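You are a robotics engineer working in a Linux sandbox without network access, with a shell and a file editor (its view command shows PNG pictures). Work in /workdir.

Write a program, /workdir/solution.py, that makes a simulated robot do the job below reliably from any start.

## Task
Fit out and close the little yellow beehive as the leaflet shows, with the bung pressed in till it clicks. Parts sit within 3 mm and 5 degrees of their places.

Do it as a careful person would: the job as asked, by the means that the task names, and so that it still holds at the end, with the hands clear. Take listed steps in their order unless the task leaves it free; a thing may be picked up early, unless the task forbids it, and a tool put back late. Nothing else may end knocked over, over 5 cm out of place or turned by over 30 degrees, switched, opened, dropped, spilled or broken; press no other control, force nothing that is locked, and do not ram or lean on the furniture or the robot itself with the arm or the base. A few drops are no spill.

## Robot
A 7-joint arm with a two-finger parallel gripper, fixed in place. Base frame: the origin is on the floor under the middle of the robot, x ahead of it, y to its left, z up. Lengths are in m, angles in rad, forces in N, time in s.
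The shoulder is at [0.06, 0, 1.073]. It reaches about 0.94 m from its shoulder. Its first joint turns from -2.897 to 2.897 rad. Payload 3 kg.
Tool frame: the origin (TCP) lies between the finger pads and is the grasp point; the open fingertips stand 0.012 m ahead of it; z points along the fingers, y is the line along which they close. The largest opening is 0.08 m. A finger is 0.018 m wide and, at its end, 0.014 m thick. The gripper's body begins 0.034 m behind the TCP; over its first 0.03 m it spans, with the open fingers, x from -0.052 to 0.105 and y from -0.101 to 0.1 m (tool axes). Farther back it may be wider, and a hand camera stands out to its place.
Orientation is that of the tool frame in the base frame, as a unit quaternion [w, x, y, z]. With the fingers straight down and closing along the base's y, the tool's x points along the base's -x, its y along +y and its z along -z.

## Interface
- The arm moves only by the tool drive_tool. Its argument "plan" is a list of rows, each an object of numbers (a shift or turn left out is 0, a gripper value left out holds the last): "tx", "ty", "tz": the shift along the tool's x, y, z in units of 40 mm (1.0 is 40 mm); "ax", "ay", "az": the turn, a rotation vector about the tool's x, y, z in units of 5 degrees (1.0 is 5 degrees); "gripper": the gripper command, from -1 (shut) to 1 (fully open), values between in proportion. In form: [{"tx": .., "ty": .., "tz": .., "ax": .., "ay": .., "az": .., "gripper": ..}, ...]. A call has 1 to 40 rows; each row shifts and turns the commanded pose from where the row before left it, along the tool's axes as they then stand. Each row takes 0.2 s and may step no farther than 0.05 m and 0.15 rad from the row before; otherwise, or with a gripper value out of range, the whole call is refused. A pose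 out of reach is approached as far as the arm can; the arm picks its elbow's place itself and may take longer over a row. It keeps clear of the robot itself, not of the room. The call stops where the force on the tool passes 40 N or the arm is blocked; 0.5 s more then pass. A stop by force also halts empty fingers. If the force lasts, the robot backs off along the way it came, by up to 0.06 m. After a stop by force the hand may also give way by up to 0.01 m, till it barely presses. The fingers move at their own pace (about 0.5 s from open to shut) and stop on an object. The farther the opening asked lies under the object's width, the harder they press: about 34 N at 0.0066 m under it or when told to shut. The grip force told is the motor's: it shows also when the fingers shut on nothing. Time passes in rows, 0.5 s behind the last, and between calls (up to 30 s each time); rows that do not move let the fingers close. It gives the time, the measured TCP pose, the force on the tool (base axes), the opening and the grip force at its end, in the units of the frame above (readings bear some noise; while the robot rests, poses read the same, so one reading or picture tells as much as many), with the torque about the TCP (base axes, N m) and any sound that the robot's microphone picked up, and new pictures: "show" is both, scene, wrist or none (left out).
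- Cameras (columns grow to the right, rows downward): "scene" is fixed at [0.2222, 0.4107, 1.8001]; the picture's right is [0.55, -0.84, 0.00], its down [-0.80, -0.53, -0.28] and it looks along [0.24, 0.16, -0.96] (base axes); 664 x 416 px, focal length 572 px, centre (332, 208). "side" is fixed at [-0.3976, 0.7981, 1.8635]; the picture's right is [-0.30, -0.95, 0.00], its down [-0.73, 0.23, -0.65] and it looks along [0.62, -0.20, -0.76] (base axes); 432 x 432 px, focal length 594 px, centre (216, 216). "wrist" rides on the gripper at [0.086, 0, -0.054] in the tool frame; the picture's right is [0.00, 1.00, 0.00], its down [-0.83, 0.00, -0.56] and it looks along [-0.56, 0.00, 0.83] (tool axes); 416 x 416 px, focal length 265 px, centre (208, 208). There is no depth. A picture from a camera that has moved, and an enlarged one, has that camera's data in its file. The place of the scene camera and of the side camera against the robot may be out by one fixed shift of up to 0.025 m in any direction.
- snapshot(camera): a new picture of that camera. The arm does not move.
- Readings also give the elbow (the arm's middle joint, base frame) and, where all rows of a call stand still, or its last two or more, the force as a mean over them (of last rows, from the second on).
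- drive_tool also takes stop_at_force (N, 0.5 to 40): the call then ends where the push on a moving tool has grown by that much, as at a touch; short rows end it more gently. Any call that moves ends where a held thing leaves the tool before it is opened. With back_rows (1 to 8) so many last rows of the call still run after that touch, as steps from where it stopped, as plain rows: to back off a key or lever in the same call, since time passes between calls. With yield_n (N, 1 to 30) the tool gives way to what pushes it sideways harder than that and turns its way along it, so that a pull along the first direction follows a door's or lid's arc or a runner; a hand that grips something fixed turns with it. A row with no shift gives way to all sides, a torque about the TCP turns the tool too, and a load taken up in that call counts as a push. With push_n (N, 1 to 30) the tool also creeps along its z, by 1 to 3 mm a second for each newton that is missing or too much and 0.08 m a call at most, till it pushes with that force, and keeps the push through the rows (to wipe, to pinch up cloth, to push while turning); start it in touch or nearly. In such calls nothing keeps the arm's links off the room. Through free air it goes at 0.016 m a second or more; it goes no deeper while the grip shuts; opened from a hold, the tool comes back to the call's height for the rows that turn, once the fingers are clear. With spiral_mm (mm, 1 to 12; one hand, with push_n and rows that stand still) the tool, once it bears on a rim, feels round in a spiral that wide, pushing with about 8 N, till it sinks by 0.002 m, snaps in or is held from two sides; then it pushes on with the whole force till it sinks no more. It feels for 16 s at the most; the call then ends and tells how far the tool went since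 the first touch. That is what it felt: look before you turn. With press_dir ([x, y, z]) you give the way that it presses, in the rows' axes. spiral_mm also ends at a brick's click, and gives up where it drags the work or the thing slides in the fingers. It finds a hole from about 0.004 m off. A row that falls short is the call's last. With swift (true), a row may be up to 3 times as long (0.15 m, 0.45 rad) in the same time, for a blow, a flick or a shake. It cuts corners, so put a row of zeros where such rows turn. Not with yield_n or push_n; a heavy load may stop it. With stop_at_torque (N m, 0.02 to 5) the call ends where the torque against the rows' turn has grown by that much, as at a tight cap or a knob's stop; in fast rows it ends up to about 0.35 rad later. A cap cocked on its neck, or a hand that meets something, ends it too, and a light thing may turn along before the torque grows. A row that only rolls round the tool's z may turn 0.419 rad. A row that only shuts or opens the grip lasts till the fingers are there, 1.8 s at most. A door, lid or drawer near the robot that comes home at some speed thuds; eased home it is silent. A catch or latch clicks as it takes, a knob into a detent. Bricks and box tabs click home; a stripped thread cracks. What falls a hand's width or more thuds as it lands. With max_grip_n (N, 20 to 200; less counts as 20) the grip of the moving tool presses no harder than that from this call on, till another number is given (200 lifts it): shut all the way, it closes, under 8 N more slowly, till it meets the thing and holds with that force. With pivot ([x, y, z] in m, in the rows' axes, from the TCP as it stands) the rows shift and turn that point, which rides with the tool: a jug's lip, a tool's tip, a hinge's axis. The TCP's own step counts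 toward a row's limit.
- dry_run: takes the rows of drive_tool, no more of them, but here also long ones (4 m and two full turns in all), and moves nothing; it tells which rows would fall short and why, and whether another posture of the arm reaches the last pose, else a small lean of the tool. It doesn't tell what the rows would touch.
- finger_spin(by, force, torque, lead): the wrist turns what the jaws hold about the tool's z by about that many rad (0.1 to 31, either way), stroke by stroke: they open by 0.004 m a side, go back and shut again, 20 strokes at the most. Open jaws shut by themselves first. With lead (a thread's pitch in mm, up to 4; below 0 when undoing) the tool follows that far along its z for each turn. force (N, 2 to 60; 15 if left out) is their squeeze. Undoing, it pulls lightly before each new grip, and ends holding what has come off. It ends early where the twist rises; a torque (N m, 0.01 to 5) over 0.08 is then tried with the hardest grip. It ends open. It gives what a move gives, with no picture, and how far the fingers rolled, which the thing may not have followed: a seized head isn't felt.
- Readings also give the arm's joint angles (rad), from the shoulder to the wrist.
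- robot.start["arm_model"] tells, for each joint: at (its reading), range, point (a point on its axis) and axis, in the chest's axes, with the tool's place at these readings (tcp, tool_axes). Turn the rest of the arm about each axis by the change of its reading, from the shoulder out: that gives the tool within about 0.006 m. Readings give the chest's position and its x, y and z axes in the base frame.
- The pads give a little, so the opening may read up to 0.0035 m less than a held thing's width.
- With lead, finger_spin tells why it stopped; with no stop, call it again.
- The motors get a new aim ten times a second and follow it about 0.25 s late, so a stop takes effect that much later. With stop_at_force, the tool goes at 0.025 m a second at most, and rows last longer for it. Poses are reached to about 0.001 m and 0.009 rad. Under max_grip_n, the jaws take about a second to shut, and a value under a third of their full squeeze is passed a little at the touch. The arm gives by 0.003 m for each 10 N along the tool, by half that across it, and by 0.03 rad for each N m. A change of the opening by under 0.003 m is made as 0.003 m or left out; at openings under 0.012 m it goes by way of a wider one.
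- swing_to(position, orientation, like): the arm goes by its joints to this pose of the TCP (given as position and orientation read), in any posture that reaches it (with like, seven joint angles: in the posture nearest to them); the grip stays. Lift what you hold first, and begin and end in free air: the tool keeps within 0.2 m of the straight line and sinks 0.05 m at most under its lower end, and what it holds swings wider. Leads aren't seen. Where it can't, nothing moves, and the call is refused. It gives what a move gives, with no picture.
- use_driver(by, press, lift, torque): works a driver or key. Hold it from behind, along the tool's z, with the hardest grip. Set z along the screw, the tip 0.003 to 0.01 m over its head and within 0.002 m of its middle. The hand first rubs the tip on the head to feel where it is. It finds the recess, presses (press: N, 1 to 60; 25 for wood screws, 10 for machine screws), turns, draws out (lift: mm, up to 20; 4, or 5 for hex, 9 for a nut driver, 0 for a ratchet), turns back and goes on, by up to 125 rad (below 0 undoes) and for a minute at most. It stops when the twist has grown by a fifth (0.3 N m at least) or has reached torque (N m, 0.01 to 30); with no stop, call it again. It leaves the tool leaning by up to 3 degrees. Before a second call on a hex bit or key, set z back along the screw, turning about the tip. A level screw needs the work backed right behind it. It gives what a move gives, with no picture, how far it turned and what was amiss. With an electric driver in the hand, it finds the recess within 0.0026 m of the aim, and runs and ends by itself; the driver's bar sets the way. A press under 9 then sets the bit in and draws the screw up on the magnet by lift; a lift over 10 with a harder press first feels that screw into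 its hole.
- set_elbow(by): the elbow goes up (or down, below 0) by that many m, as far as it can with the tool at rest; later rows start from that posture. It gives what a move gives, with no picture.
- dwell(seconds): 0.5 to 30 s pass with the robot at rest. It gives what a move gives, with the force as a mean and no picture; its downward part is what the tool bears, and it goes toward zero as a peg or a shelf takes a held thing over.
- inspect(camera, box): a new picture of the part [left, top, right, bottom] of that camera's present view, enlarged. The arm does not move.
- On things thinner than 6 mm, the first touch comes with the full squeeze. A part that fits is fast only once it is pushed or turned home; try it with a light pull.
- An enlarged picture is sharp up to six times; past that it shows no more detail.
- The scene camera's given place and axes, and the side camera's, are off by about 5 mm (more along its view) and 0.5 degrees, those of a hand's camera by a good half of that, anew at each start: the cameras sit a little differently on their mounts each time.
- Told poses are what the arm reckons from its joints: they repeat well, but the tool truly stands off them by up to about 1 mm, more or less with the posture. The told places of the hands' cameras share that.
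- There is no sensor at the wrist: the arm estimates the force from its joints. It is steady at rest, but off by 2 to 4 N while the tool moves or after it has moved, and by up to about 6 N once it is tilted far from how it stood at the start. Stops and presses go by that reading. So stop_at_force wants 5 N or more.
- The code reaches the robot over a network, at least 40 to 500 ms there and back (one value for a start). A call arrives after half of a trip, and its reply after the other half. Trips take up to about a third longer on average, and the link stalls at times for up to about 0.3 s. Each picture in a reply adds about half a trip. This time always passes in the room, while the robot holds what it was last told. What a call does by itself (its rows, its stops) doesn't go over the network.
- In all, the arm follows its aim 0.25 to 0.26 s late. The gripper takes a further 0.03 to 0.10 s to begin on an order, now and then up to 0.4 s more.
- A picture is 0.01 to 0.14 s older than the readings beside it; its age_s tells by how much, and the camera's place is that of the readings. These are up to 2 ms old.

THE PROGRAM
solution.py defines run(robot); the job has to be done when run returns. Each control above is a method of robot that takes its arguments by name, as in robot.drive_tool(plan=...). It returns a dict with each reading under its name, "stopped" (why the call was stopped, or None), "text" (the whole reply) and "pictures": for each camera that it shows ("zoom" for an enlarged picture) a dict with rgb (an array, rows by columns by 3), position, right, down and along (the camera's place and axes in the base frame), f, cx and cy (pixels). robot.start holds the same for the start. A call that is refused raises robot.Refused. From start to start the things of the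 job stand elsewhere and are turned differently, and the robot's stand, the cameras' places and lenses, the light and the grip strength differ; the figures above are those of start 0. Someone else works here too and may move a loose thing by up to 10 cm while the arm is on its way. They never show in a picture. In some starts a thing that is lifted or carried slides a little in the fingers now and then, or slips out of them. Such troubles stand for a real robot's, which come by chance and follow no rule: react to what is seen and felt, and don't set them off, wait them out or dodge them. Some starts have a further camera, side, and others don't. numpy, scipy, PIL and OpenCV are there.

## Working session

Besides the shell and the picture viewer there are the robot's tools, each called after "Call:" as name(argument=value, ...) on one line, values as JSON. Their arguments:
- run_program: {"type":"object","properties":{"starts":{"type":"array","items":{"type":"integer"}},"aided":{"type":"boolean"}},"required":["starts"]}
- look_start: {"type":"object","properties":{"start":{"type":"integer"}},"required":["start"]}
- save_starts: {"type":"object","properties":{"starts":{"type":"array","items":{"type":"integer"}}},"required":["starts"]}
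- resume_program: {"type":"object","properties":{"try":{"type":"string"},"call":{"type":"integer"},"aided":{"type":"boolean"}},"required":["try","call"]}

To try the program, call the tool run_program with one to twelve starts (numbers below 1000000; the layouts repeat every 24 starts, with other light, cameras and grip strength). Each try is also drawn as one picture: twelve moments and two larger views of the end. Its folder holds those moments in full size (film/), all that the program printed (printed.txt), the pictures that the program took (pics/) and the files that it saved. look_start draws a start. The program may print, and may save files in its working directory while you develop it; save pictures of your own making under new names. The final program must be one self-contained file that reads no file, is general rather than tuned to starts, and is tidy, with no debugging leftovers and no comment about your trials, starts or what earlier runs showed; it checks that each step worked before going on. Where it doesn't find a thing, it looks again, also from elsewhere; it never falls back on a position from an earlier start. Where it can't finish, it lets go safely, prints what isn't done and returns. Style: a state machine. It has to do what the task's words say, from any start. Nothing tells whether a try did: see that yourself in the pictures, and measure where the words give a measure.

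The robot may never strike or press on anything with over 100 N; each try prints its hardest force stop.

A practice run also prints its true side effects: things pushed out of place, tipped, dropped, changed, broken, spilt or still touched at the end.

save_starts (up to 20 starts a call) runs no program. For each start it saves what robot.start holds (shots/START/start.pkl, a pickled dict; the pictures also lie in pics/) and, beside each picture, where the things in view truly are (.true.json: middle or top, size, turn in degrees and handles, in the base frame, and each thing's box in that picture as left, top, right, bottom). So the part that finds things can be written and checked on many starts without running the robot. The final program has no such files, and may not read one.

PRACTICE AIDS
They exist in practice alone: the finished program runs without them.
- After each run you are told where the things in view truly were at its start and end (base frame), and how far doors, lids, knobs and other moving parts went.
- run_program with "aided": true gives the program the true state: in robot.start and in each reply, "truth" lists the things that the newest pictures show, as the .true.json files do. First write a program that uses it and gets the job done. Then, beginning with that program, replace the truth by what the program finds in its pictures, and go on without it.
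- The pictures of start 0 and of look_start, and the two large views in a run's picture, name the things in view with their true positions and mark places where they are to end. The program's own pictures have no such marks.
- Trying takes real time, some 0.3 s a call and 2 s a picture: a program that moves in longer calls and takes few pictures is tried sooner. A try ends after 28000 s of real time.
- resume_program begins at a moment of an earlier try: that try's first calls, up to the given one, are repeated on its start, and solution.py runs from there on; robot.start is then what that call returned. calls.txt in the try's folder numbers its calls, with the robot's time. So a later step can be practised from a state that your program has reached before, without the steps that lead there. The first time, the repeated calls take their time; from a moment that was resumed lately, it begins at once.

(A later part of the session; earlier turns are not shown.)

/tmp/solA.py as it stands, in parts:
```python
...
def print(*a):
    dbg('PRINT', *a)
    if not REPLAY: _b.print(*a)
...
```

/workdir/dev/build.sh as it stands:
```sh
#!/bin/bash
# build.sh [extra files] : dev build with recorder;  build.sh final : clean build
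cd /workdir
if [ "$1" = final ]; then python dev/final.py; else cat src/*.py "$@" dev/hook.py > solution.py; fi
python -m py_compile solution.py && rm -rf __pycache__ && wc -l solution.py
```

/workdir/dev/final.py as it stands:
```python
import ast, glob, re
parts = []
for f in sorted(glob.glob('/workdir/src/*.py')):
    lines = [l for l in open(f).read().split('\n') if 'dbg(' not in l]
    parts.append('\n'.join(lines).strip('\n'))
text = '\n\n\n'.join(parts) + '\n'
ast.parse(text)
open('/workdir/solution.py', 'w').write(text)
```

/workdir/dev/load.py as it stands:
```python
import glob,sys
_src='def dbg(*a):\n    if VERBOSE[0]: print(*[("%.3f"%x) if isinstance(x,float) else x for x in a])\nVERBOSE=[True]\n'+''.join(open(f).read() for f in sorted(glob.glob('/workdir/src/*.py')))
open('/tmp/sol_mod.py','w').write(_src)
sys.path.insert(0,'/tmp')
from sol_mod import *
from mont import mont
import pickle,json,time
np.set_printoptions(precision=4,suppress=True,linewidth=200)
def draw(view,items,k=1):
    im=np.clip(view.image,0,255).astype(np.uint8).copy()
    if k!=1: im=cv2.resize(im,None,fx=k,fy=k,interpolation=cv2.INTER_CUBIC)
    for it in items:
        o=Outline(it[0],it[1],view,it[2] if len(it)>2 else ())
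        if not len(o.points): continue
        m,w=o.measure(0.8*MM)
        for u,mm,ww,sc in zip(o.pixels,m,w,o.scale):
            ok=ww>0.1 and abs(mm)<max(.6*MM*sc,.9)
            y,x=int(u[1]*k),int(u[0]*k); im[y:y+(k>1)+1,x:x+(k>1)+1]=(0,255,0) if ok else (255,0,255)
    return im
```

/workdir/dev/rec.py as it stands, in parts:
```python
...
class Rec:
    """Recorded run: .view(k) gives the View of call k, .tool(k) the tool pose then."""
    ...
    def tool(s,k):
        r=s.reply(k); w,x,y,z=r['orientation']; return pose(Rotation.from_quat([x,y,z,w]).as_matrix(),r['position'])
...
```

```bash
cd /workdir/dev && python ev.py 066 | cut -c1-300; grep -n "LEVELLED\|UNWOUND" ../runs/066_start174/log.txt; ./build.sh; cat > /tmp/x.py <<'EOF'
from rec import *
np.set_printoptions(precision=2,suppress=True,linewidth=200)
r=Rec('066_start174')
for k in range(1,16):
    n,args,rep=r.log[k]
    if 'joint angles' in rep and n not in('snapshot','inspect'):
        T=r.tool(k); print(k,n,np.array(rep['joint angles']),T[:3,3],rep['clock'])
    if n=='swing_to': print(rep['text'][-300:])
EOF
PYTHONPATH=.:$PYTHONPATH python /tmp/x.py
```

```text
066_start174 199  LEVELLED!@8
4:[8] LEVELLED! [ 1.473  0.007 -0.375  2.059  0.002  0.689 -3.143]
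2504 solution.py
1 dwell [ 2.05  0.34 -0.84  2.28  0.54  0.52 -0.51] [0.27 0.52 0.91] 932.1
2 drive_tool [ 2.05  0.34 -0.84  2.28  0.54  0.52 -0.51] [0.27 0.52 0.91] 933.8
3 drive_tool [ 2.24 -0.17 -1.02  2.09 -0.15  0.98 -0.02] [0.27 0.52 1.12] 936.8
4 drive_tool [ 2.76 -0.46 -1.53  2.02 -0.66  0.83 -2.71] [0.34 0.55 1.12] 945.7
5 set_elbow [ 2.74 -0.19 -1.59  2.05 -0.29  0.71 -2.95] [0.34 0.55 1.12] 947.1
7 drive_tool [ 2.74 -0.19 -1.59  2.05 -0.3   0.72 -2.95] [0.34 0.55 1.12] 948.7
8 swing_to [ 1.47  0.01 -0.38  2.06  0.    0.69 -3.14] [0.34 0.55 1.12] 952.4
2, 0.164]
force: [-1.6, 0.9, 0.7]
ft_torque: [-0.24, -0.3, -0.09]
width: 0.0799
gripper_force: 0.0
joint angles: [1.473, 0.007, -0.375, 2.059, 0.002, 0.689, -3.143]
elbow: [0.0979, 0.0759, 1.3881]
chest position: [-0.0, -0.0001, 1.0731]
chest axes: [[1.0, 0.0, 0.0], [0.0, 1.0, 0.0], [0.0, 0.0, 1.0]]
9 drive_tool [ 1.53  0.64 -0.17  1.14  0.12  0.98 -3.2 ] [0.18 0.8  1.12] 956.8
11 drive_tool [ 1.74  0.94 -0.48  1.11  0.48  1.15 -1.09] [0.15 0.77 0.92] 964.7
13 drive_tool [ 1.74  0.94 -0.48  1.11  0.48  1.15 -1.09] [0.15 0.77 0.92] 966.6
15 drive_tool [ 1.75  0.99 -0.49  1.12  0.52  1.1  -1.11] [0.15 0.77 0.89] 969.8
```

Call:
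run_program(starts=[170,172,175,176,177,178,179,180,181,183,184,186])

```text
start 170: the program ran to its end; ended at 1144 s after 598 calls; force stops 1, the hardest at 40 N; side effects: none; picture: runs/067_start170/film.png
truly, at the start (base frame, m): comb frame middle [0.656, 0.487, 0.797], turned -47.0 degrees; comb frame middle [0.688, 0.453, 0.797], turned -47.0 degrees; comb frame middle [0.72, 0.419, 0.797], turned -47.0 degrees; comb frame middle [0.752, 0.384, 0.797], turned -47.0 degrees; queen excluder middle [0.545, 0.382, 0.789], turned -50.0 degrees; bee feeder middle [0.596, 0.326, 0.784], turned -46.0 degrees; entrance block middle [0.597, 0.224, 0.751], turned 74.0 degrees; crown board middle [0.338, 0.772, 0.75], turned -49.0 degrees; hive roof middle [0.207, 0.678, 0.768], turned -47.0 degrees; feed hole bung middle [0.649, 0.289, 0.749], turned 29.0 degrees; mating hive body middle [0.479, 0.549, 0.79], turned -45.0 degrees; excluder holder middle [0.546, 0.38, 0.751], turned -50.0 degrees
truly, at the end (base frame, m): comb frame middle [0.431, 0.622, 0.797], turned -44.0 degrees; comb frame middle [0.456, 0.598, 0.797], turned -44.0 degrees; comb frame middle [0.48, 0.574, 0.797], turned -44.0 degrees; comb frame middle [0.505, 0.551, 0.797], turned -44.0 degrees; queen excluder middle [0.522, 0.534, 0.794], turned -44.0 degrees; bee feeder middle [0.54, 0.517, 0.794], turned -44.0 degrees; entrance block middle [0.417, 0.534, 0.761], turned 136.0 degrees; crown board middle [0.489, 0.566, 0.85], turned -44.0 degrees; hive roof middle [0.489, 0.566, 0.858], turned -44.0 degrees; feed hole bung middle [0.489, 0.566, 0.849], turned 30.0 degrees; mating hive body middle [0.476, 0.553, 0.79], turned -44.0 degrees; excluder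 holder middle [0.547, 0.379, 0.751], turned -50.0 degrees; beehive leaflet middle [0.66, 0.731, 0.873], turned -45.0 degrees; frame holder middle [0.704, 0.436, 0.79], turned -47.0 degrees

start 172: the program ran to its end; ended at 1010 s after 533 calls; force stops 0; side effects: none; picture: runs/067_start172/film.png
truly, at the start (base frame, m): comb frame middle [0.284, 0.565, 0.797], turned 138.0 degrees; comb frame middle [0.249, 0.597, 0.797], turned 138.0 degrees; comb frame middle [0.214, 0.628, 0.797], turned 138.0 degrees; comb frame middle [0.179, 0.66, 0.797], turned 138.0 degrees; queen excluder middle [0.364, 0.73, 0.789], turned 161.0 degrees; bee feeder middle [0.275, 0.828, 0.784], turned -92.0 degrees; entrance block middle [0.499, 0.623, 0.751], turned 148.0 degrees; crown board middle [0.603, 0.25, 0.75], turned 139.0 degrees; hive roof middle [0.727, 0.357, 0.768], turned 130.0 degrees; feed hole bung middle [0.173, 0.771, 0.749], turned -93.0 degrees; beehive leaflet middle [0.259, 0.33, 0.873], turned 135.0 degrees; grooved post middle [0.773, 0.048, 0.81], turned -135.0 degrees; grooved post middle [0.814, 0.007, 0.81], turned -135.0 degrees; mating hive body middle [0.44, 0.511, 0.79], turned 135.0 degrees
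truly, at the end (base frame, m): comb frame middle [0.485, 0.441, 0.797], turned 135.0 degrees; comb frame middle [0.461, 0.465, 0.797], turned 135.0 degrees; comb frame middle [0.437, 0.49, 0.797], turned 135.0 degrees; comb frame middle [0.413, 0.514, 0.797], turned 135.0 degrees; queen excluder middle [0.395, 0.53, 0.794], turned 135.0 degrees; bee feeder middle [0.377, 0.55, 0.794], turned -45.0 degrees; entrance block middle [0.501, 0.528, 0.761], turned -45.0 degrees; crown board middle [0.429, 0.498, 0.85], turned 135.0 degrees; hive roof middle [0.429, 0.498, 0.858], turned 135.0 degrees; feed hole bung middle [0.429, 0.498, 0.849], turned -93.0 degrees; mating hive body middle [0.441, 0.511, 0.79], turned 135.0 degrees; excluder holder middle [0.362, 0.73, 0.751], turned 161.0 degrees; beehive leaflet middle [0.259, 0.33, 0.873], turned 135.0 degrees; frame holder middle [0.232, 0.613, 0.79], turned 138.0 degrees

start 175: the program ran to its end; ended at 991 s after 535 calls; force stops 0; side effects: none; picture: runs/067_start175/film.png
truly, at the start (base frame, m): comb frame middle [0.654, 0.325, 0.797], turned -43.0 degrees; comb frame middle [0.688, 0.293, 0.797], turned -43.0 degrees; comb frame middle [0.722, 0.261, 0.797], turned -43.0 degrees; comb frame middle [0.757, 0.23, 0.797], turned -43.0 degrees; queen excluder middle [0.542, 0.239, 0.789], turned -43.0 degrees; bee feeder middle [0.61, 0.196, 0.784], turned -41.0 degrees; entrance block middle [0.552, 0.111, 0.751], turned 61.0 degrees; crown board middle [0.35, 0.654, 0.75], turned -45.0 degrees; hive roof middle [0.212, 0.559, 0.768], turned -49.0 degrees; feed hole bung middle [0.657, 0.065, 0.749], turned -128.0 degrees; mating hive body middle [0.479, 0.408, 0.79],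 turned -45.0 degrees
truly, at the end (base frame, m): comb frame middle [0.434, 0.477, 0.797], turned -45.0 degrees; comb frame middle [0.459, 0.454, 0.797], turned -45.0 degrees; comb frame middle [0.483, 0.43, 0.797], turned -45.0 degrees; comb frame middle [0.507, 0.405, 0.797], turned -45.0 degrees; queen excluder middle [0.524, 0.388, 0.794], turned -45.0 degrees; bee feeder middle [0.543, 0.369, 0.794], turned -45.0 degrees; entrance block middle [0.419, 0.391, 0.761], turned 135.0 degrees; crown board middle [0.492, 0.421, 0.85], turned -45.0 degrees; hive roof middle [0.492, 0.422, 0.858], turned -45.0 degrees; feed hole bung middle [0.492, 0.421, 0.849], turned -129.0 degrees; beehive leaflet middle [0.66, 0.59, 0.873], turned -45.0 degrees; mating hive body middle [0.479, 0.408, 0.79], turned -45.0 degrees; frame holder middle [0.705, 0.277, 0.79], turned -43.0 degrees; excluder holder middle [0.544, 0.237, 0.751], turned -44.0 degrees

start 176: the program ran to its end; ended at 1003 s after 505 calls; force stops 0; side effects: none; picture: runs/067_start176/film.png
truly, at the start (base frame, m): comb frame middle [0.664, 0.488, 0.797], turned -45.0 degrees; comb frame middle [0.698, 0.455, 0.797], turned -45.0 degrees; comb frame middle [0.731, 0.422, 0.797], turned -45.0 degrees; comb frame middle [0.764, 0.388, 0.797], turned -45.0 degrees; queen excluder middle [0.556, 0.394, 0.789], turned -53.0 degrees; bee feeder middle [0.822, 0.345, 0.784], turned -18.0 degrees; entrance block middle [0.629, 0.342, 0.751], turned 35.0 degrees; crown board middle [0.35, 0.795, 0.75], turned -45.0 degrees; hive roof middle [0.214, 0.711, 0.768], turned -49.0 degrees; feed hole bung middle [0.567, 0.271, 0.749], turned -107.0 degrees; excluder holder middle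 [0.557, 0.393, 0.751], turned -53.0 degrees
truly, at the end (base frame, m): comb frame middle [0.435, 0.62, 0.797], turned -45.0 degrees; comb frame middle [0.459, 0.596, 0.797], turned -45.0 degrees; comb frame middle [0.482, 0.571, 0.797], turned -45.0 degrees; comb frame middle [0.507, 0.547, 0.797], turned -45.0 degrees; queen excluder middle [0.523, 0.53, 0.794], turned -45.0 degrees; bee feeder middle [0.542, 0.511, 0.794], turned -45.0 degrees; entrance block middle [0.419, 0.533, 0.761], turned 135.0 degrees; crown board middle [0.492, 0.564, 0.85], turned -45.0 degrees; hive roof middle [0.492, 0.563, 0.858], turned -45.0 degrees; feed hole bung middle [0.492, 0.564, 0.849], turned -107.0 degrees; mating hive body middle [0.479, 0.55, 0.79], turned -45.0 degrees; excluder holder middle [0.557, 0.393, 0.751], turned -53.0 degrees; beehive leaflet middle [0.66, 0.731, 0.873], turned -45.0 degrees; frame holder middle [0.714, 0.438, 0.79], turned -45.0 degrees

start 177: the program ran to its end; ended at 939 s after 506 calls; force stops 0; side effects: none; picture: runs/067_start177/film.png
truly, at the start (base frame, m): comb frame middle [0.735, 0.276, 0.797], turned -45.0 degrees; comb frame middle [0.768, 0.243, 0.797], turned -45.0 degrees; comb frame middle [0.802, 0.21, 0.797], turned -45.0 degrees; comb frame middle [0.835, 0.176, 0.797], turned -45.0 degrees; queen excluder middle [0.636, 0.174, 0.789], turned -42.0 degrees; bee feeder middle [0.446, 0.247, 0.784], turned 40.0 degrees; entrance block middle [0.737, 0.138, 0.751], turned 142.0 degrees; crown board middle [0.421, 0.583, 0.75], turned -45.0 degrees; hive roof middle [0.304, 0.448, 0.768], turned -47.0 degrees; feed hole bung middle [0.74, -0.028, 0.749], turned 87.0 degrees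; mating hive body middle [0.549, 0.337, 0.79], turned -45.0 degrees; excluder holder middle [0.637, 0.172, 0.751], turned -42.0 degrees
truly, at the end (base frame, m): comb frame middle [0.504, 0.407, 0.797], turned -45.0 degrees; comb frame middle [0.529, 0.384, 0.797], turned -45.0 degrees; comb frame middle [0.553, 0.36, 0.797], turned -45.0 degrees; comb frame middle [0.577, 0.335, 0.797], turned -45.0 degrees; queen excluder middle [0.594, 0.317, 0.794], turned -45.0 degrees; bee feeder middle [0.613, 0.299, 0.794], turned -45.0 degrees; entrance block middle [0.489, 0.32, 0.761], turned 135.0 degrees; crown board middle [0.563, 0.351, 0.85], turned -45.0 degrees; hive roof middle [0.562, 0.351, 0.858], turned -45.0 degrees; feed hole bung middle [0.563, 0.351, 0.849], turned 87.0 degrees; mating hive body middle [0.549, 0.338, 0.79], turned -45.0 degrees; excluder holder middle [0.637, 0.173, 0.751], turned -42.0 degrees; beehive leaflet middle [0.731, 0.519, 0.873], turned -45.0 degrees; frame holder middle [0.785, 0.226, 0.79], turned -45.0 degrees

start 178: the program ran to its end; ended at 1050 s after 544 calls; force stops 0; side effects: none; picture: runs/067_start178/film.png
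truly, at the start (base frame, m): comb frame middle [0.346, 0.5, 0.797], turned 135.0 degrees; comb frame middle [0.313, 0.533, 0.797], turned 135.0 degrees; comb frame middle [0.28, 0.567, 0.797], turned 135.0 degrees; comb frame middle [0.247, 0.6, 0.797], turned 135.0 degrees; queen excluder middle [0.453, 0.602, 0.789], turned 134.0 degrees; bee feeder middle [0.593, 0.595, 0.784], turned -138.0 degrees; entrance block middle [0.367, 0.634, 0.751], turned -153.0 degrees; crown board middle [0.674, 0.072, 0.75], turned -93.0 degrees; hive roof middle [0.787, 0.296, 0.768], turned 130.0 degrees; feed hole bung middle [0.403, 0.736, 0.749], turned -108.0 degrees; beehive leaflet middle [0.298, 0.297, 0.873], turned 136.0 degrees; mating hive body middle [0.511, 0.441, 0.79], turned 135.0 degrees; frame holder middle [0.297, 0.55, 0.79], turned 135.0 degrees; excluder holder middle [0.451, 0.603, 0.751], turned 134.0 degrees
truly, at the end (base frame, m): comb frame middle [0.557, 0.371, 0.797], turned 135.0 degrees; comb frame middle [0.531, 0.394, 0.797], turned 135.0 degrees; comb frame middle [0.508, 0.419, 0.797], turned 135.0 degrees; comb frame middle [0.484, 0.443, 0.797], turned 135.0 degrees; queen excluder middle [0.467, 0.46, 0.794], turned 135.0 degrees; bee feeder middle [0.447, 0.48, 0.794], turned 135.0 degrees; entrance block middle [0.572, 0.457, 0.761], turned 135.0 degrees; crown board middle [0.499, 0.427, 0.85], turned -45.0 degrees; hive roof middle [0.498, 0.428, 0.858], turned 135.0 degrees; feed hole bung middle [0.499, 0.427, 0.849], turned -124.0 degrees; mating hive body middle [0.512, 0.44, 0.79], turned 135.0 degrees; excluder holder middle [0.45, 0.604, 0.751], turned 134.0 degrees; beehive leaflet middle [0.298, 0.297, 0.873], turned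 136.0 degrees; frame holder middle [0.297, 0.55, 0.79], turned 135.0 degrees

start 179: the program ran to its end; ended at 906 s after 493 calls; force stops 0; side effects: none; picture: runs/067_start179/film.png
truly, at the start (base frame, m): comb frame middle [0.645, 0.497, 0.797], turned -50.0 degrees; comb frame middle [0.674, 0.461, 0.797], turned -50.0 degrees; comb frame middle [0.704, 0.425, 0.797], turned -50.0 degrees; comb frame middle [0.734, 0.389, 0.797], turned -50.0 degrees; queen excluder middle [0.52, 0.356, 0.789], turned -28.0 degrees; bee feeder middle [0.588, 0.29, 0.784], turned 152.0 degrees; entrance block middle [0.692, 0.265, 0.751], turned 70.0 degrees; crown board middle [0.331, 0.801, 0.75], turned -46.0 degrees; hive roof middle [0.218, 0.693, 0.768], turned -45.0 degrees; feed hole bung middle [0.791, 0.342, 0.749], turned 57.0 degrees
truly, at the end (base frame, m): comb frame middle [0.434, 0.619, 0.797], turned -45.0 degrees; comb frame middle [0.459, 0.595, 0.797], turned -45.0 degrees; comb frame middle [0.484, 0.571, 0.797], turned -45.0 degrees; comb frame middle [0.508, 0.548, 0.797], turned -45.0 degrees; queen excluder middle [0.525, 0.531, 0.794], turned -45.0 degrees; bee feeder middle [0.543, 0.512, 0.794], turned 135.0 degrees; entrance block middle [0.42, 0.532, 0.761], turned 136.0 degrees; crown board middle [0.493, 0.564, 0.85], turned -45.0 degrees; hive roof middle [0.492, 0.563, 0.858], turned -45.0 degrees; feed hole bung middle [0.493, 0.564, 0.849], turned 56.0 degrees; mating hive body middle [0.479, 0.55, 0.79], turned -45.0 degrees; excluder holder middle [0.523, 0.355, 0.751], turned -28.0 degrees; beehive leaflet middle [0.66, 0.731, 0.873], turned -45.0 degrees; frame holder middle [0.689, 0.443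, 0.79], turned -51.0 degrees

start 180: the program ran to its end; ended at 966 s after 521 calls; force stops 0; side effects: none; picture: runs/067_start180/film.png
truly, at the start (base frame, m): comb frame middle [0.67, 0.48, 0.797], turned -50.0 degrees; comb frame middle [0.701, 0.445, 0.797], turned -50.0 degrees; comb frame middle [0.731, 0.409, 0.797], turned -50.0 degrees; comb frame middle [0.762, 0.373, 0.797], turned -50.0 degrees; queen excluder middle [0.544, 0.384, 0.789], turned -58.0 degrees; bee feeder middle [0.629, 0.239, 0.784], turned 93.0 degrees; entrance block middle [0.41, 0.421, 0.751], turned 106.0 degrees; crown board middle [0.362, 0.764, 0.75], turned -45.0 degrees; hive roof middle [0.204, 0.708, 0.768], turned -46.0 degrees; feed hole bung middle [0.764, 0.282, 0.749], turned 17.0 degrees
truly, at the end (base frame, m): comb frame middle [0.434, 0.62, 0.797], turned -45.0 degrees; comb frame middle [0.458, 0.596, 0.797], turned -45.0 degrees; comb frame middle [0.482, 0.571, 0.797], turned -45.0 degrees; comb frame middle [0.506, 0.548, 0.797], turned -45.0 degrees; queen excluder middle [0.523, 0.529, 0.794], turned -45.0 degrees; bee feeder middle [0.542, 0.511, 0.794], turned 135.0 degrees; entrance block middle [0.418, 0.533, 0.761], turned 135.0 degrees; crown board middle [0.491, 0.563, 0.85], turned -45.0 degrees; hive roof middle [0.492, 0.562, 0.858], turned -45.0 degrees; feed hole bung middle [0.491, 0.563, 0.849], turned 16.0 degrees; mating hive body middle [0.478, 0.55, 0.79], turned -45.0 degrees; excluder holder middle [0.545, 0.383, 0.751], turned -58.0 degrees; beehive leaflet middle [0.66, 0.731, 0.873], turned -45.0 degrees; frame holder middle [0.717, 0.426, 0.79], turned -50.0 degrees

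start 181: the program ran to its end; ended at 1292 s after 603 calls; force stops 0; side effects: none; picture: runs/067_start181/film.png
truly, at the start (base frame, m): comb frame middle [0.56, 0.504, 0.797], turned -50.0 degrees; comb frame middle [0.59, 0.468, 0.797], turned -50.0 degrees; comb frame middle [0.62, 0.432, 0.797], turned -50.0 degrees; comb frame middle [0.65, 0.396, 0.797], turned -50.0 degrees; queen excluder middle [0.453, 0.395, 0.789], turned -51.0 degrees; bee feeder middle [0.53, 0.31, 0.784], turned -54.0 degrees; entrance block middle [0.596, 0.247, 0.751], turned 61.0 degrees; crown board middle [0.232, 0.827, 0.75], turned -45.0 degrees; hive roof middle [0.082, 0.744, 0.768], turned 138.0 degrees; feed hole bung middle [0.706, 0.349, 0.749], turned -173.0 degrees; excluder holder middle [0.454, 0.393, 0.751], turned -51.0 degrees; frame holder middle [0.605, 0.45, 0.79], turned -50.0 degrees; mating hive body middle [0.373, 0.585, 0.79], turned -45.0 degrees
truly, at the end (base frame, m): comb frame middle [0.328, 0.655, 0.797], turned -45.0 degrees; comb frame middle [0.352, 0.631, 0.797], turned -45.0 degrees; comb frame middle [0.376, 0.607, 0.797], turned -45.0 degrees; comb frame middle [0.4, 0.583, 0.797], turned -45.0 degrees; queen excluder middle [0.417, 0.565, 0.794], turned -45.0 degrees; bee feeder middle [0.436, 0.547, 0.794], turned -45.0 degrees; entrance block middle [0.312, 0.568, 0.761], turned -45.0 degrees; crown board middle [0.386, 0.598, 0.85], turned -45.0 degrees; hive roof middle [0.385, 0.598, 0.858], turned 135.0 degrees; feed hole bung middle [0.386, 0.598, 0.849], turned -173.0 degrees; mating hive body middle [0.372, 0.586, 0.79], turned -45.0 degrees; excluder holder middle [0.454, 0.393, 0.751],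 turned -51.0 degrees; beehive leaflet middle [0.554, 0.766, 0.873], turned -45.0 degrees; frame holder middle [0.605, 0.45, 0.79], turned -51.0 degrees

start 183: the program ran to its end; ended at 890 s after 497 calls; force stops 0; side effects: none; picture: runs/067_start183/film.png
truly, at the start (base frame, m): comb frame middle [0.625, 0.445, 0.797], turned -44.0 degrees; comb frame middle [0.658, 0.412, 0.797], turned -44.0 degrees; comb frame middle [0.692, 0.38, 0.797], turned -44.0 degrees; comb frame middle [0.726, 0.347, 0.797], turned -44.0 degrees; queen excluder middle [0.506, 0.35, 0.789], turned -34.0 degrees; bee feeder middle [0.606, 0.265, 0.784], turned -26.0 degrees; entrance block middle [0.39, 0.392, 0.751], turned 141.0 degrees; crown board middle [0.299, 0.763, 0.75], turned -45.0 degrees; hive roof middle [0.173, 0.665, 0.768], turned -50.0 degrees; feed hole bung middle [0.789, 0.302, 0.749], turned -175.0 degrees; excluder holder middle [0.508, 0.349, 0.751], turned -34.0 degrees; mating hive body middle [0.443, 0.514, 0.79], turned -45.0 degrees; frame holder middle [0.675, 0.396, 0.79], turned -44.0 degrees
truly, at the end (base frame, m): comb frame middle [0.399, 0.584, 0.797], turned -45.0 degrees; comb frame middle [0.423, 0.56, 0.797], turned -45.0 degrees; comb frame middle [0.448, 0.536, 0.797], turned -45.0 degrees; comb frame middle [0.471, 0.511, 0.797], turned -45.0 degrees; queen excluder middle [0.488, 0.494, 0.794], turned -45.0 degrees; bee feeder middle [0.507, 0.476, 0.794], turned -45.0 degrees; entrance block middle [0.383, 0.497, 0.761], turned 135.0 degrees; crown board middle [0.456, 0.528, 0.85], turned -46.0 degrees; hive roof middle [0.456, 0.527, 0.858], turned -45.0 degrees; mating hive body middle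 [0.443, 0.514, 0.79], turned -45.0 degrees; excluder holder middle [0.507, 0.349, 0.751], turned -34.0 degrees; beehive leaflet middle [0.611, 0.71, 0.873], turned -45.0 degrees; frame holder middle [0.675, 0.396, 0.79], turned -44.0 degrees

start 184: the program ran to its end; ended at 841 s after 493 calls; force stops 0; side effects: none; picture: runs/067_start184/film.png
truly, at the start (base frame, m): comb frame middle [0.465, 0.532, 0.797], turned -48.0 degrees; comb frame middle [0.496, 0.497, 0.797], turned -48.0 degrees; comb frame middle [0.528, 0.462, 0.797], turned -48.0 degrees; comb frame middle [0.559, 0.427, 0.797], turned -48.0 degrees; queen excluder middle [0.37, 0.393, 0.789], turned -51.0 degrees; bee feeder middle [0.468, 0.32, 0.784], turned -48.0 degrees; entrance block middle [0.575, 0.339, 0.751], turned -94.0 degrees; crown board middle [0.172, 0.811, 0.75], turned -49.0 degrees; hive roof middle [0.044, 0.715, 0.768], turned -44.0 degrees; feed hole bung middle [0.204, 0.478, 0.749], turned 110.0 degrees
truly, at the end (base frame, m): comb frame middle [0.258, 0.655, 0.797], turned -45.0 degrees; comb frame middle [0.281, 0.63, 0.797], turned -45.0 degrees; comb frame middle [0.306, 0.607, 0.797], turned -45.0 degrees; comb frame middle [0.329, 0.582, 0.797], turned -45.0 degrees; queen excluder middle [0.347, 0.565, 0.794], turned -45.0 degrees; bee feeder middle [0.366, 0.547, 0.794], turned -45.0 degrees; entrance block middle [0.242, 0.567, 0.761], turned 135.0 degrees; crown board middle [0.314, 0.599, 0.85], turned -45.0 degrees; hive roof middle [0.314, 0.599, 0.858], turned -45.0 degrees; feed hole bung middle [0.314, 0.599, 0.849], turned 111.0 degrees; mating hive body middle [0.302, 0.585, 0.79], turned -45.0 degrees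; excluder holder middle [0.371, 0.391, 0.751], turned -52.0 degrees; frame holder middle [0.512, 0.479, 0.79], turned -48.0 degrees; beehive leaflet middle [0.477, 0.777, 0.873], turned -46.0 degrees

start 186: the program ran to its end; ended at 1155 s after 575 calls; force stops 0; side effects: none; picture: runs/067_start186/film.png
truly, at the start (base frame, m): comb frame middle [0.273, 0.57, 0.797], turned 136.0 degrees; comb frame middle [0.239, 0.602, 0.797], turned 136.0 degrees; comb frame middle [0.205, 0.635, 0.797], turned 136.0 degrees; comb frame middle [0.171, 0.667, 0.797], turned 136.0 degrees; queen excluder middle [0.376, 0.695, 0.789], turned 122.0 degrees; bee feeder middle [0.242, 0.778, 0.784], turned 19.0 degrees; entrance block middle [0.135, 0.731, 0.751], turned -57.0 degrees; crown board middle [0.576, 0.135, 0.75], turned 135.0 degrees; hive roof middle [0.705, 0.344, 0.768], turned 136.0 degrees; feed hole bung middle [0.358, 0.813, 0.749], turned -103.0 degrees; beehive leaflet middle [0.247, 0.335, 0.873], turned 135.0 degrees
truly, at the end (base frame, m): comb frame middle [0.485, 0.441, 0.797], turned 135.0 degrees; comb frame middle [0.461, 0.465, 0.797], turned 135.0 degrees; comb frame middle [0.436, 0.49, 0.797], turned 135.0 degrees; comb frame middle [0.412, 0.513, 0.797], turned 135.0 degrees; queen excluder middle [0.396, 0.53, 0.794], turned 135.0 degrees; bee feeder middle [0.377, 0.549, 0.794], turned -45.0 degrees; entrance block middle [0.501, 0.528, 0.761], turned -45.0 degrees; crown board middle [0.429, 0.498, 0.85], turned 135.0 degrees; hive roof middle [0.429, 0.497, 0.858], turned 135.0 degrees; feed hole bung middle [0.429, 0.498, 0.849], turned -131.0 degrees; mating hive body middle [0.441, 0.511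, 0.79], turned 135.0 degrees; excluder holder middle [0.375, 0.697, 0.751], turned 122.0 degrees; frame holder middle [0.222, 0.619, 0.79], turned 136.0 degrees; beehive leaflet middle [0.247, 0.335, 0.873], turned 135.0 degrees
```

```bash
cd /workdir/dev; python ev.py 067 | cut -c1-260; grep -n "STOP\|BLOCKED" ../runs/067_start170/log.txt | cut -c1-300 | tail -5
```

```text
067_start170 599  INSERT FAILED@353 INSERT FAILED@367 HELD1@412 OFFSEAT!@428 OFFSEAT!@466
067_start172 534  SEARCH@488
067_start175 536  INSERT FAILED@344 HELD1@349 SEARCH@481
067_start176 506  HELD1@91 SLIPPED@139 FOUND!@153 HELD1@486
067_start177 507  HELD1@267
067_start178 545  HELD1@131 HELD1@264 REVIEW excluder holder@293 SEARCH@376 SLIPPED@491 FOUND!@507
067_start179 494  RUBBING!@55 HELD1@135 SEARCH@307 HELD1@472
067_start180 522  SLIPPED@464 FOUND!@479 HELD1@502
067_start181 604  SLIPPED@179 SLIPPED@295 FOUND!@311 SLIPPED@416 FOUND!@433 SLIPPED@452 FOUND!@468
067_start183 498  INSERT FAILED@196
067_start184 494  HELD1@45
067_start186 576  SEARCH@293 HELD1@326 HELD1@404 FOUND!@478
272:[419]    STOP stopped in row 6: the force on the tool changed by as much as was asked; the commanded pose now lies on the row's line, as far along as the tool got [0.4288, 0.5689, 0.8622] [0.1, -0.2, 0.1]
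302:[457]    STOP stopped in row 6: the force on the tool passed its limit at 40 N (the readings are from after the stop); the commanded pose is now the measured one [0.527, 0.5273, 0.8597] [0.2, -2.2, -2.1]
334:[496]    STOP stopped in row 5: the force on the tool changed by as much as was asked; the commanded pose now lies on the row's line, as far along as the tool got [0.5243, 0.5315, 0.8605] [1.1, 0.6, -1.3]
360:[535]    STOP stopped in row 6: the force on the tool changed by as much as was asked; the commanded pose now lies on the row's line, as far along as the tool got [0.4894, 0.5657, 0.8622] [0.1, -0.3, -0.6]
396:[594]    STOP stopped in row 5: the force on the tool changed by as much as was asked; the commanded pose now lies on the row's line, as far along as the tool got [0.4881, 0.5672, 0.8811] [1.0, 0.5, -3.7]
```

```bash
cd /workdir/dev && sed -n '255,336p' ../runs/067_start170/log.txt | grep -v "follow\|STATE\|travel\|find " | cut -c1-170 | sed 's/  */ /g'; cat > /tmp/x.py <<'EOF'
from rec import *
np.set_printoptions(precision=4,suppress=True,linewidth=200)
r=Rec('067_start170')
for k in range(451,459):
    n,args,rep=r.log[k]
    if 'joint angles' in rep and n not in('snapshot','inspect'):
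        T=r.tool(k); print(k,n,len(args.get('plan',[])),{a:b for a,b in args.items() if a!='plan'},np.round(rep['joint angles'],2),T[:3,3],rep['force'],rep['clock'])
print(r.log[457][2]['text'][-420:])
EOF
PYTHONPATH=.:$PYTHONPATH python /tmp/x.py
```

```text
[390] == CHOOSE crown board
[390] plan 1.906 [-49. -41.7 21. ] tilt 16 entry [ 0. -0. 0. -0. -0. -0.] drop 0.000
[390] == LOCATE crown board
[394] == GRASP crown board
[406] at grasp [-0.02 -0.68 -1.05 0.59 0.02 -0.02] [ 1.5 -1. -1.5]
[407] shut 13.600 [-0.17 -0.6 -0.78 0.49 -0.01 -0.03] [ 1.4 -1. -1.6]
[408] == CARRY crown board
[410] == INSERT crown board
[412] HELD1 0.637 [-1.4 0.1 1.4 -0.1 -0.1 0.1]
[412] adjust hive body 0.000 [ 0. 0. 0. 0. 0. -0.]
[418] mouth True [-0.1 0.2 3.5 0.1 0.4 0. ]
[419] STOP stopped in row 6: the force on the tool changed by as much as was asked; the commanded pose now lies on the row's line, as far along as the tool got [0.4288
[419] down False [ 0.3 0.7 -1.3 0.1 0.2 -0.1] [ 0.1 -0.2 0.1]
[419] == RELEASE crown board
[421] == CHECK crown board
[423] adjust hive body 0.780 [ 0.4 -0.5 -0.2 -0. -0. -0. ]
[423] CHECK crown board 0.991 [-0.4 2.7 -0.1 -0.1 -0.1 0.1] rival 0.993 [-0.4 2.8 -0.3 -0.1 -0.1 0.1]
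[425] adjust hive body 0.699 [-0.3 -0. -0.3 0. 0. -0.1]
[425] CHECK crown board 0.991 [-0.4 2.8 -0.1 -0.1 -0.1 0.1] rival 0.991 [-0.4 2.8 -0.1 -0.1 -0.1 0.1]
[428] adjust hive body 0.844 [-0.7 -0. -0.2 0. 0. -0. ]
[428] CHECK crown board 0.985 [-0.3 2.7 -0. -0.1 -0.1 0.1] rival 0.983 [-0.3 2.7 0. -0.2 -0.1 0.1]
[428] OFFSEAT!
[428] == CHOOSE crown board
[428] plan 0.026 [49. -0.4 19.6] tilt 4 entry [ 0. 0. 0. -0. -0. 0.] drop 0.000
[428] == LOCATE crown board
[433] == GRASP crown board
[445] at grasp [ 0.26 -0.08 -0.04 0.36 0.1 -0.21] [ 0.5 -0.4 -2.4]
[446] shut 13.600 [ 0.2 -0.01 -0.14 0.25 0.06 -0.22] [ 0.5 -0.7 -2.5]
[447] == CARRY crown board
[448] == INSERT crown board
[450] held 0.886 [-0.4 -0.1 -0.1 -0.2 0. 0. ]
[450] adjust hive body 0.976 [ 0. -0.1 0.1 0. -0. -0.1]
[456] mouth True [-0.3 -0.4 4.3 0.1 0.3 0.4]
[457] STOP stopped in row 6: the force on the tool passed its limit at 40 N (the readings are from after the stop); the commanded pose is now the measured one [0.527, 
[457] down False [ 0.7 0.4 -0.5 0.1 -0. 0.4] [ 0.2 -2.2 -2.1]
[457] == RELEASE crown board
[459] == CHECK crown board
[461] adjust hive body 0.473 [-1.3 1. -0.1 0. -0. 1.1]
[461] far hive body 0.691 [-4.6 0.9 -0.7 0. -0. 1.1] 0.563
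[461] CHECK crown board 0.924 [ 4.6 0.4 -0.1 0.1 -0. -0.8] rival 0.984 [ 5.1 0.3 0.3 -0. -0.1 -0.8]
[463] adjust hive body 0.663 [-0.3 -0.1 -0.1 0. 0. 0.1]
[463] CHECK crown board 0.977 [ 5.1 0.3 0.1 0. -0.1 -0.9] rival 0.982 [ 5.2 0.2 0.4 -0.1 -0.1 -0.9]
[466] adjust hive body 0.913 [ 1. -0.1 -0. 0. 0. -0.1]
[466] CHECK crown board 0.789 [ 5.1 0.2 0.3 -0.1 -0.1 -0.8] rival 0.787 [ 5.1 0.2 0.4 -0.1 -0.1 -0.8]
[466] OFFSEAT!
[466] == CHOOSE crown board
[466] plan 0.028 [49. -0.4 19.6] tilt 4 entry [ 0. 0. 0. -0. -0. 0.] drop 0.000
[466] == LOCATE crown board
[471] == GRASP crown board
[479] at grasp [-0.14 0.2 -0.4 -0.13 0.18 -0.52] [ 0.6 -1.1 -0.6]
[480] shut 13.600 [-0.13 0.2 -0.5 -0.13 0.18 -0.52] [ 0.8 -1. -0.4]
[481] == CARRY crown board
[483] == INSERT crown board
[485] held 0.883 [-0.2 -0.2 0.4 0.2 -0.1 0.2]
[485] adjust hive body 0.907 [ 0.4 -0.3 0.2 0. 0. 0. ]
[495] mouth True [-0.1 0.1 3.3 0.1 0.1 0.4]
[496] STOP stopped in row 5: the force on the tool changed by as much as was asked; the commanded pose now lies on the row's line, as far along as the tool got [0.5243
[496] down False [-0.1 0.3 0.6 0.2 0.1 0.4] [ 1.1 0.6 -1.3]
[496] == RELEASE crown board
451 drive_tool 4 {'stop_at_force': 6.5} [ 0.49  0.73  0.42  1.62 -0.38  0.8  -2.87] [0.5261 0.5273 0.8688] [0.5, -0.3, -1.9] 871.0
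452 drive_tool 1 {'stop_at_force': 6.5} [ 0.49  0.73  0.42  1.62 -0.38  0.8  -2.87] [0.526  0.5274 0.8688] [0.5, -0.3, -2.1] 872.0
453 drive_tool 1 {'stop_at_force': 6.5} [ 0.49  0.73  0.42  1.62 -0.38  0.8  -2.87] [0.5256 0.5277 0.8683] [0.9, -0.2, -2.5] 872.9
454 drive_tool 1 {'stop_at_force': 6.5} [ 0.49  0.74  0.42  1.62 -0.38  0.79 -2.87] [0.5255 0.528  0.8666] [0.0, -0.3, -2.3] 873.9
455 drive_tool 1 {'stop_at_force': 6.5} [ 0.49  0.74  0.42  1.62 -0.38  0.79 -2.87] [0.5261 0.5268 0.8653] [0.3, -1.0, -2.7] 874.8
456 drive_tool 1 {'stop_at_force': 6.5} [ 0.49  0.74  0.42  1.62 -0.39  0.79 -2.86] [0.5258 0.5274 0.8641] [-0.1, -0.1, -2.1] 875.8
457 drive_tool 9 {'stop_at_force': 6.5} [ 0.49  0.75  0.42  1.62 -0.39  0.79 -2.86] [0.527  0.5273 0.8597] [0.2, -2.2, -2.1] 877.6
458 drive_tool 1 {} [ 0.49  0.74  0.42  1.62 -0.39  0.79 -2.86] [0.527  0.5275 0.8607] [0.6, -0.8, -0.6] 879.1
747, 0.415, 1.618, -0.393, 0.787, -2.861]
elbow: [0.2821, 0.157, 1.254]
joints allow a turn about the tool's z of: [5.585, -1.047]
chest position: [-0.0002, 0.0001, 1.073]
chest axes: [[1.0, 0.0, 0.0], [0.0, 1.0, 0.0], [0.0, 0.0, 1.0]]
stops so far: 1, the hardest at 40 N
stopped in row 6: the force on the tool passed its limit at 40 N (the readings are from after the stop); the commanded pose is now the measured one
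```

```bash
cd /workdir && cp -r src src_bak11 && dev/build.sh final && python dev/unused.py; awk 'length>120' solution.py | wc -l; grep -n -i "dbg\|open(\"\|pickle\|trial\|start [0-9]\|print(" solution.py; diff dev/final_v1.py solution.py | grep '^>' | cut -c1-130 | head -120
```

```text
2429 solution.py
0
1939:                print(f"Stopped in {state.name}: {error!r}")
2419:        print("Not done:", ", ".join(dict.fromkeys(step.part.name for step in self.todo)))
>     The thin excluder may hang askew from there.
>     depth = np.clip((shape.corners(T)[:, 2].max() - lowest(tool, fingers(0))) / MM, 10, 30)
>     middle, slide = nudged(T, axes, [0, 0, (depth / 2 - 2) * MM, 0, 0, 0]), depth / 2 + 4
>     askew = [(2, 0, slide, 4, 2, 0)] if shape is EXCLUDER else []
>     for ranges in (None, (2, 0, slide, 0, 0, 0), (9, 0, slide, 0, 12, 0), *askew):
>     blueness = np.array([view.image[..., 2] / (view.image[..., 0] + 10) for view in views])
>     whiteness = np.float32(np.interp(blueness / np.percentile(blueness, 90), (0.65, 0.85), (0, 1)))
>         for view, tone in zip(views, whiteness):
>             score = score + (shown * (sample(tone, inner) - sample(tone, outer))).sum(1)
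>         spots = np.array([spot for spot in sky[::4, ::4].reshape(-1, 3) if bench.inset(spot) > -0.1])
>         """Bring the elbow's axis exactly level, which unwinds the shoulder and leaves the most room under the arm."""
>         guess = np.r_[self.joints[0] + self.joints[2], self.joints[1] * np.cos(self.joints[2]), 0, self.joints[3:]]
>         like = least_squares(lambda joints: np.r_[10 * offset(tool_at(joints), here), joints[2]], guess).x
>     def cramped(self):
>         """Whether the wrist has turned over, or a joint stands at its end."""
>         return abs(self.joints[4]) > 100 * DEG or np.abs(self.joints[:, None] - self.reach.ranges).min() < 0.04
> 
>     def unwind(self, anyhow=False):
>         """If the arm is wound up, go up and bring it back: first the shoulder, then the wrist joint by joint."""
>         reach, twisted = self.reach, abs(self.joints[2]) > 75 * DEG
>         if anyhow or self.cramped() or twisted and not self.load:
>             above = raised(self.aim, max(reach.shoulder[2] - self.aim[2, 3], 0))
>             if self.drive([reach.drawn_in(T) for T in divided(self.aim, above, 0.012, 1)]) and twisted:
>                 self.lift_elbow()
>                 self.level_elbow()
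>         if anyhow or self.cramped():
>             shoulder = self.joints[1] - 2.5 * max(reach.shoulder[2] - self.aim[2, 3], 0)
>             for goal in ({1: shoulder}, {5: 0.6}, {4: 0, 5: 0.8, 6: reach.ranges[6].mean()}):
>                 joints = np.array([goal.get(k, angle) for k, angle in enumerate(self.joints)])
>                 way = [reach.tool_at(self.joints + share * (joints - self.joints)) for share in eased(36)]
>                 self.drive([raised(T, max(way[0][2, 3] - T[2, 3], 0)) for T in way])
>             self.lift_elbow()
>     def inset(self, points):
>         """How far each point lies within the outline in which the table is known to be."""
>         level = apply(inverse(self.table.pose), points)[..., :2]
>         return -(level @ self.extent[:, :2].T + self.extent[:, 2]).max(-1)
>     def detour(self, A, B):
>         """Up to two stops between two poses of the tool that keep a small part over the open table.
> 
>         Should it fall, it then falls neither far nor into a nook that the hand can't get into.
>         """
>         grid = apply(self.table.pose, [(x, y, 0) for x, y in itertools.product(np.arange(-0.6, 0.6, 0.035), repeat=2)])
>         spots = np.vstack([A[:3, 3], B[:3, 3], grid[self.inset(grid) > 0]]) * [1, 1, 0] + [0, 0, self.floor]
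>         legs, lengths = np.linspace(spots[:, None], spots, 12), np.linalg.norm(spots[:, None] - spots, axis=2)
>         risks = np.interp(self.inset(legs), (0, 0.05), (3, 1))
>         for thing, weight in ((self.hive, 4), (self.rack, 8), (self.leaflet, 16)):
>             if thing.pose is not None:
>                 level = upright(thing.pose[:3, 3], yaw_of(thing.pose))
>                 corners = thing.shape.corners(inverse(level) @ thing.pose)
>                 near = distance(legs.reshape(-1, 3), level, np.array([[corners.min(0), corners.max(0)]]))
>                 risks += np.interp(near, (0.02, 0.07), (weight, 0)).reshape(risks.shape)
>         costs = risks.mean(0) * lengths + 0.1 * (lengths > 0)
>         route = np.unravel_index((costs[0, :, None] + costs + costs[1]).argmin(), costs.shape)
>         reach, stops = self.arm.reach, []
>         for spot in spots[[k for k in dict.fromkeys(route) if k > 1]]:
>             T = min(reach.crossing(A, B, 9 * MM), key=lambda T: np.linalg.norm((T[:3, 3] - spot)[:2]))
>             stops.append(upright(spot, reach.bearing(spot) - reach.bearing(T[:3, 3])) @ pose(T[:3, :3], (0, 0, 0)))
>         return stops
> 
>     excluder_grips = grips([(0, 0, 88)], 90, 4, (29, 20, 12), 12) + pinches([(0, 0, 79), (0, 38, 79)], 0, 4)
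>         least = 1.8 * MM if lean_of(T) > 20 * DEG else 0      # a part on its side may topple at a touch
>                 if np.isfinite(cost) and all(itself.clearance(P, hand) > least and obstacles.clearance(P, hand) > 0
>                                              for P in (backed(tool, by) for by in (0, 0.02, 0.05))):
>             if bench.inset(apply(way, core)).min() > 25 * MM:
>                           and bench.inset(apply(T, shape.middle) + d * length) > 10 * MM]
>         """Take the part to its first halt, by a way from which it can be picked up again should it fall.
> 
>         A frame goes along the middle of the frame holder and of the hive, a small part round them.
>         """
>         elif self.part.shape in (BLOCK, BUNG):
>             stops = bench.detour(arm.aim, there)
>         arm.unwind(self.held is None and self.visits[State.BACK_OFF] % 3 == 0)
```

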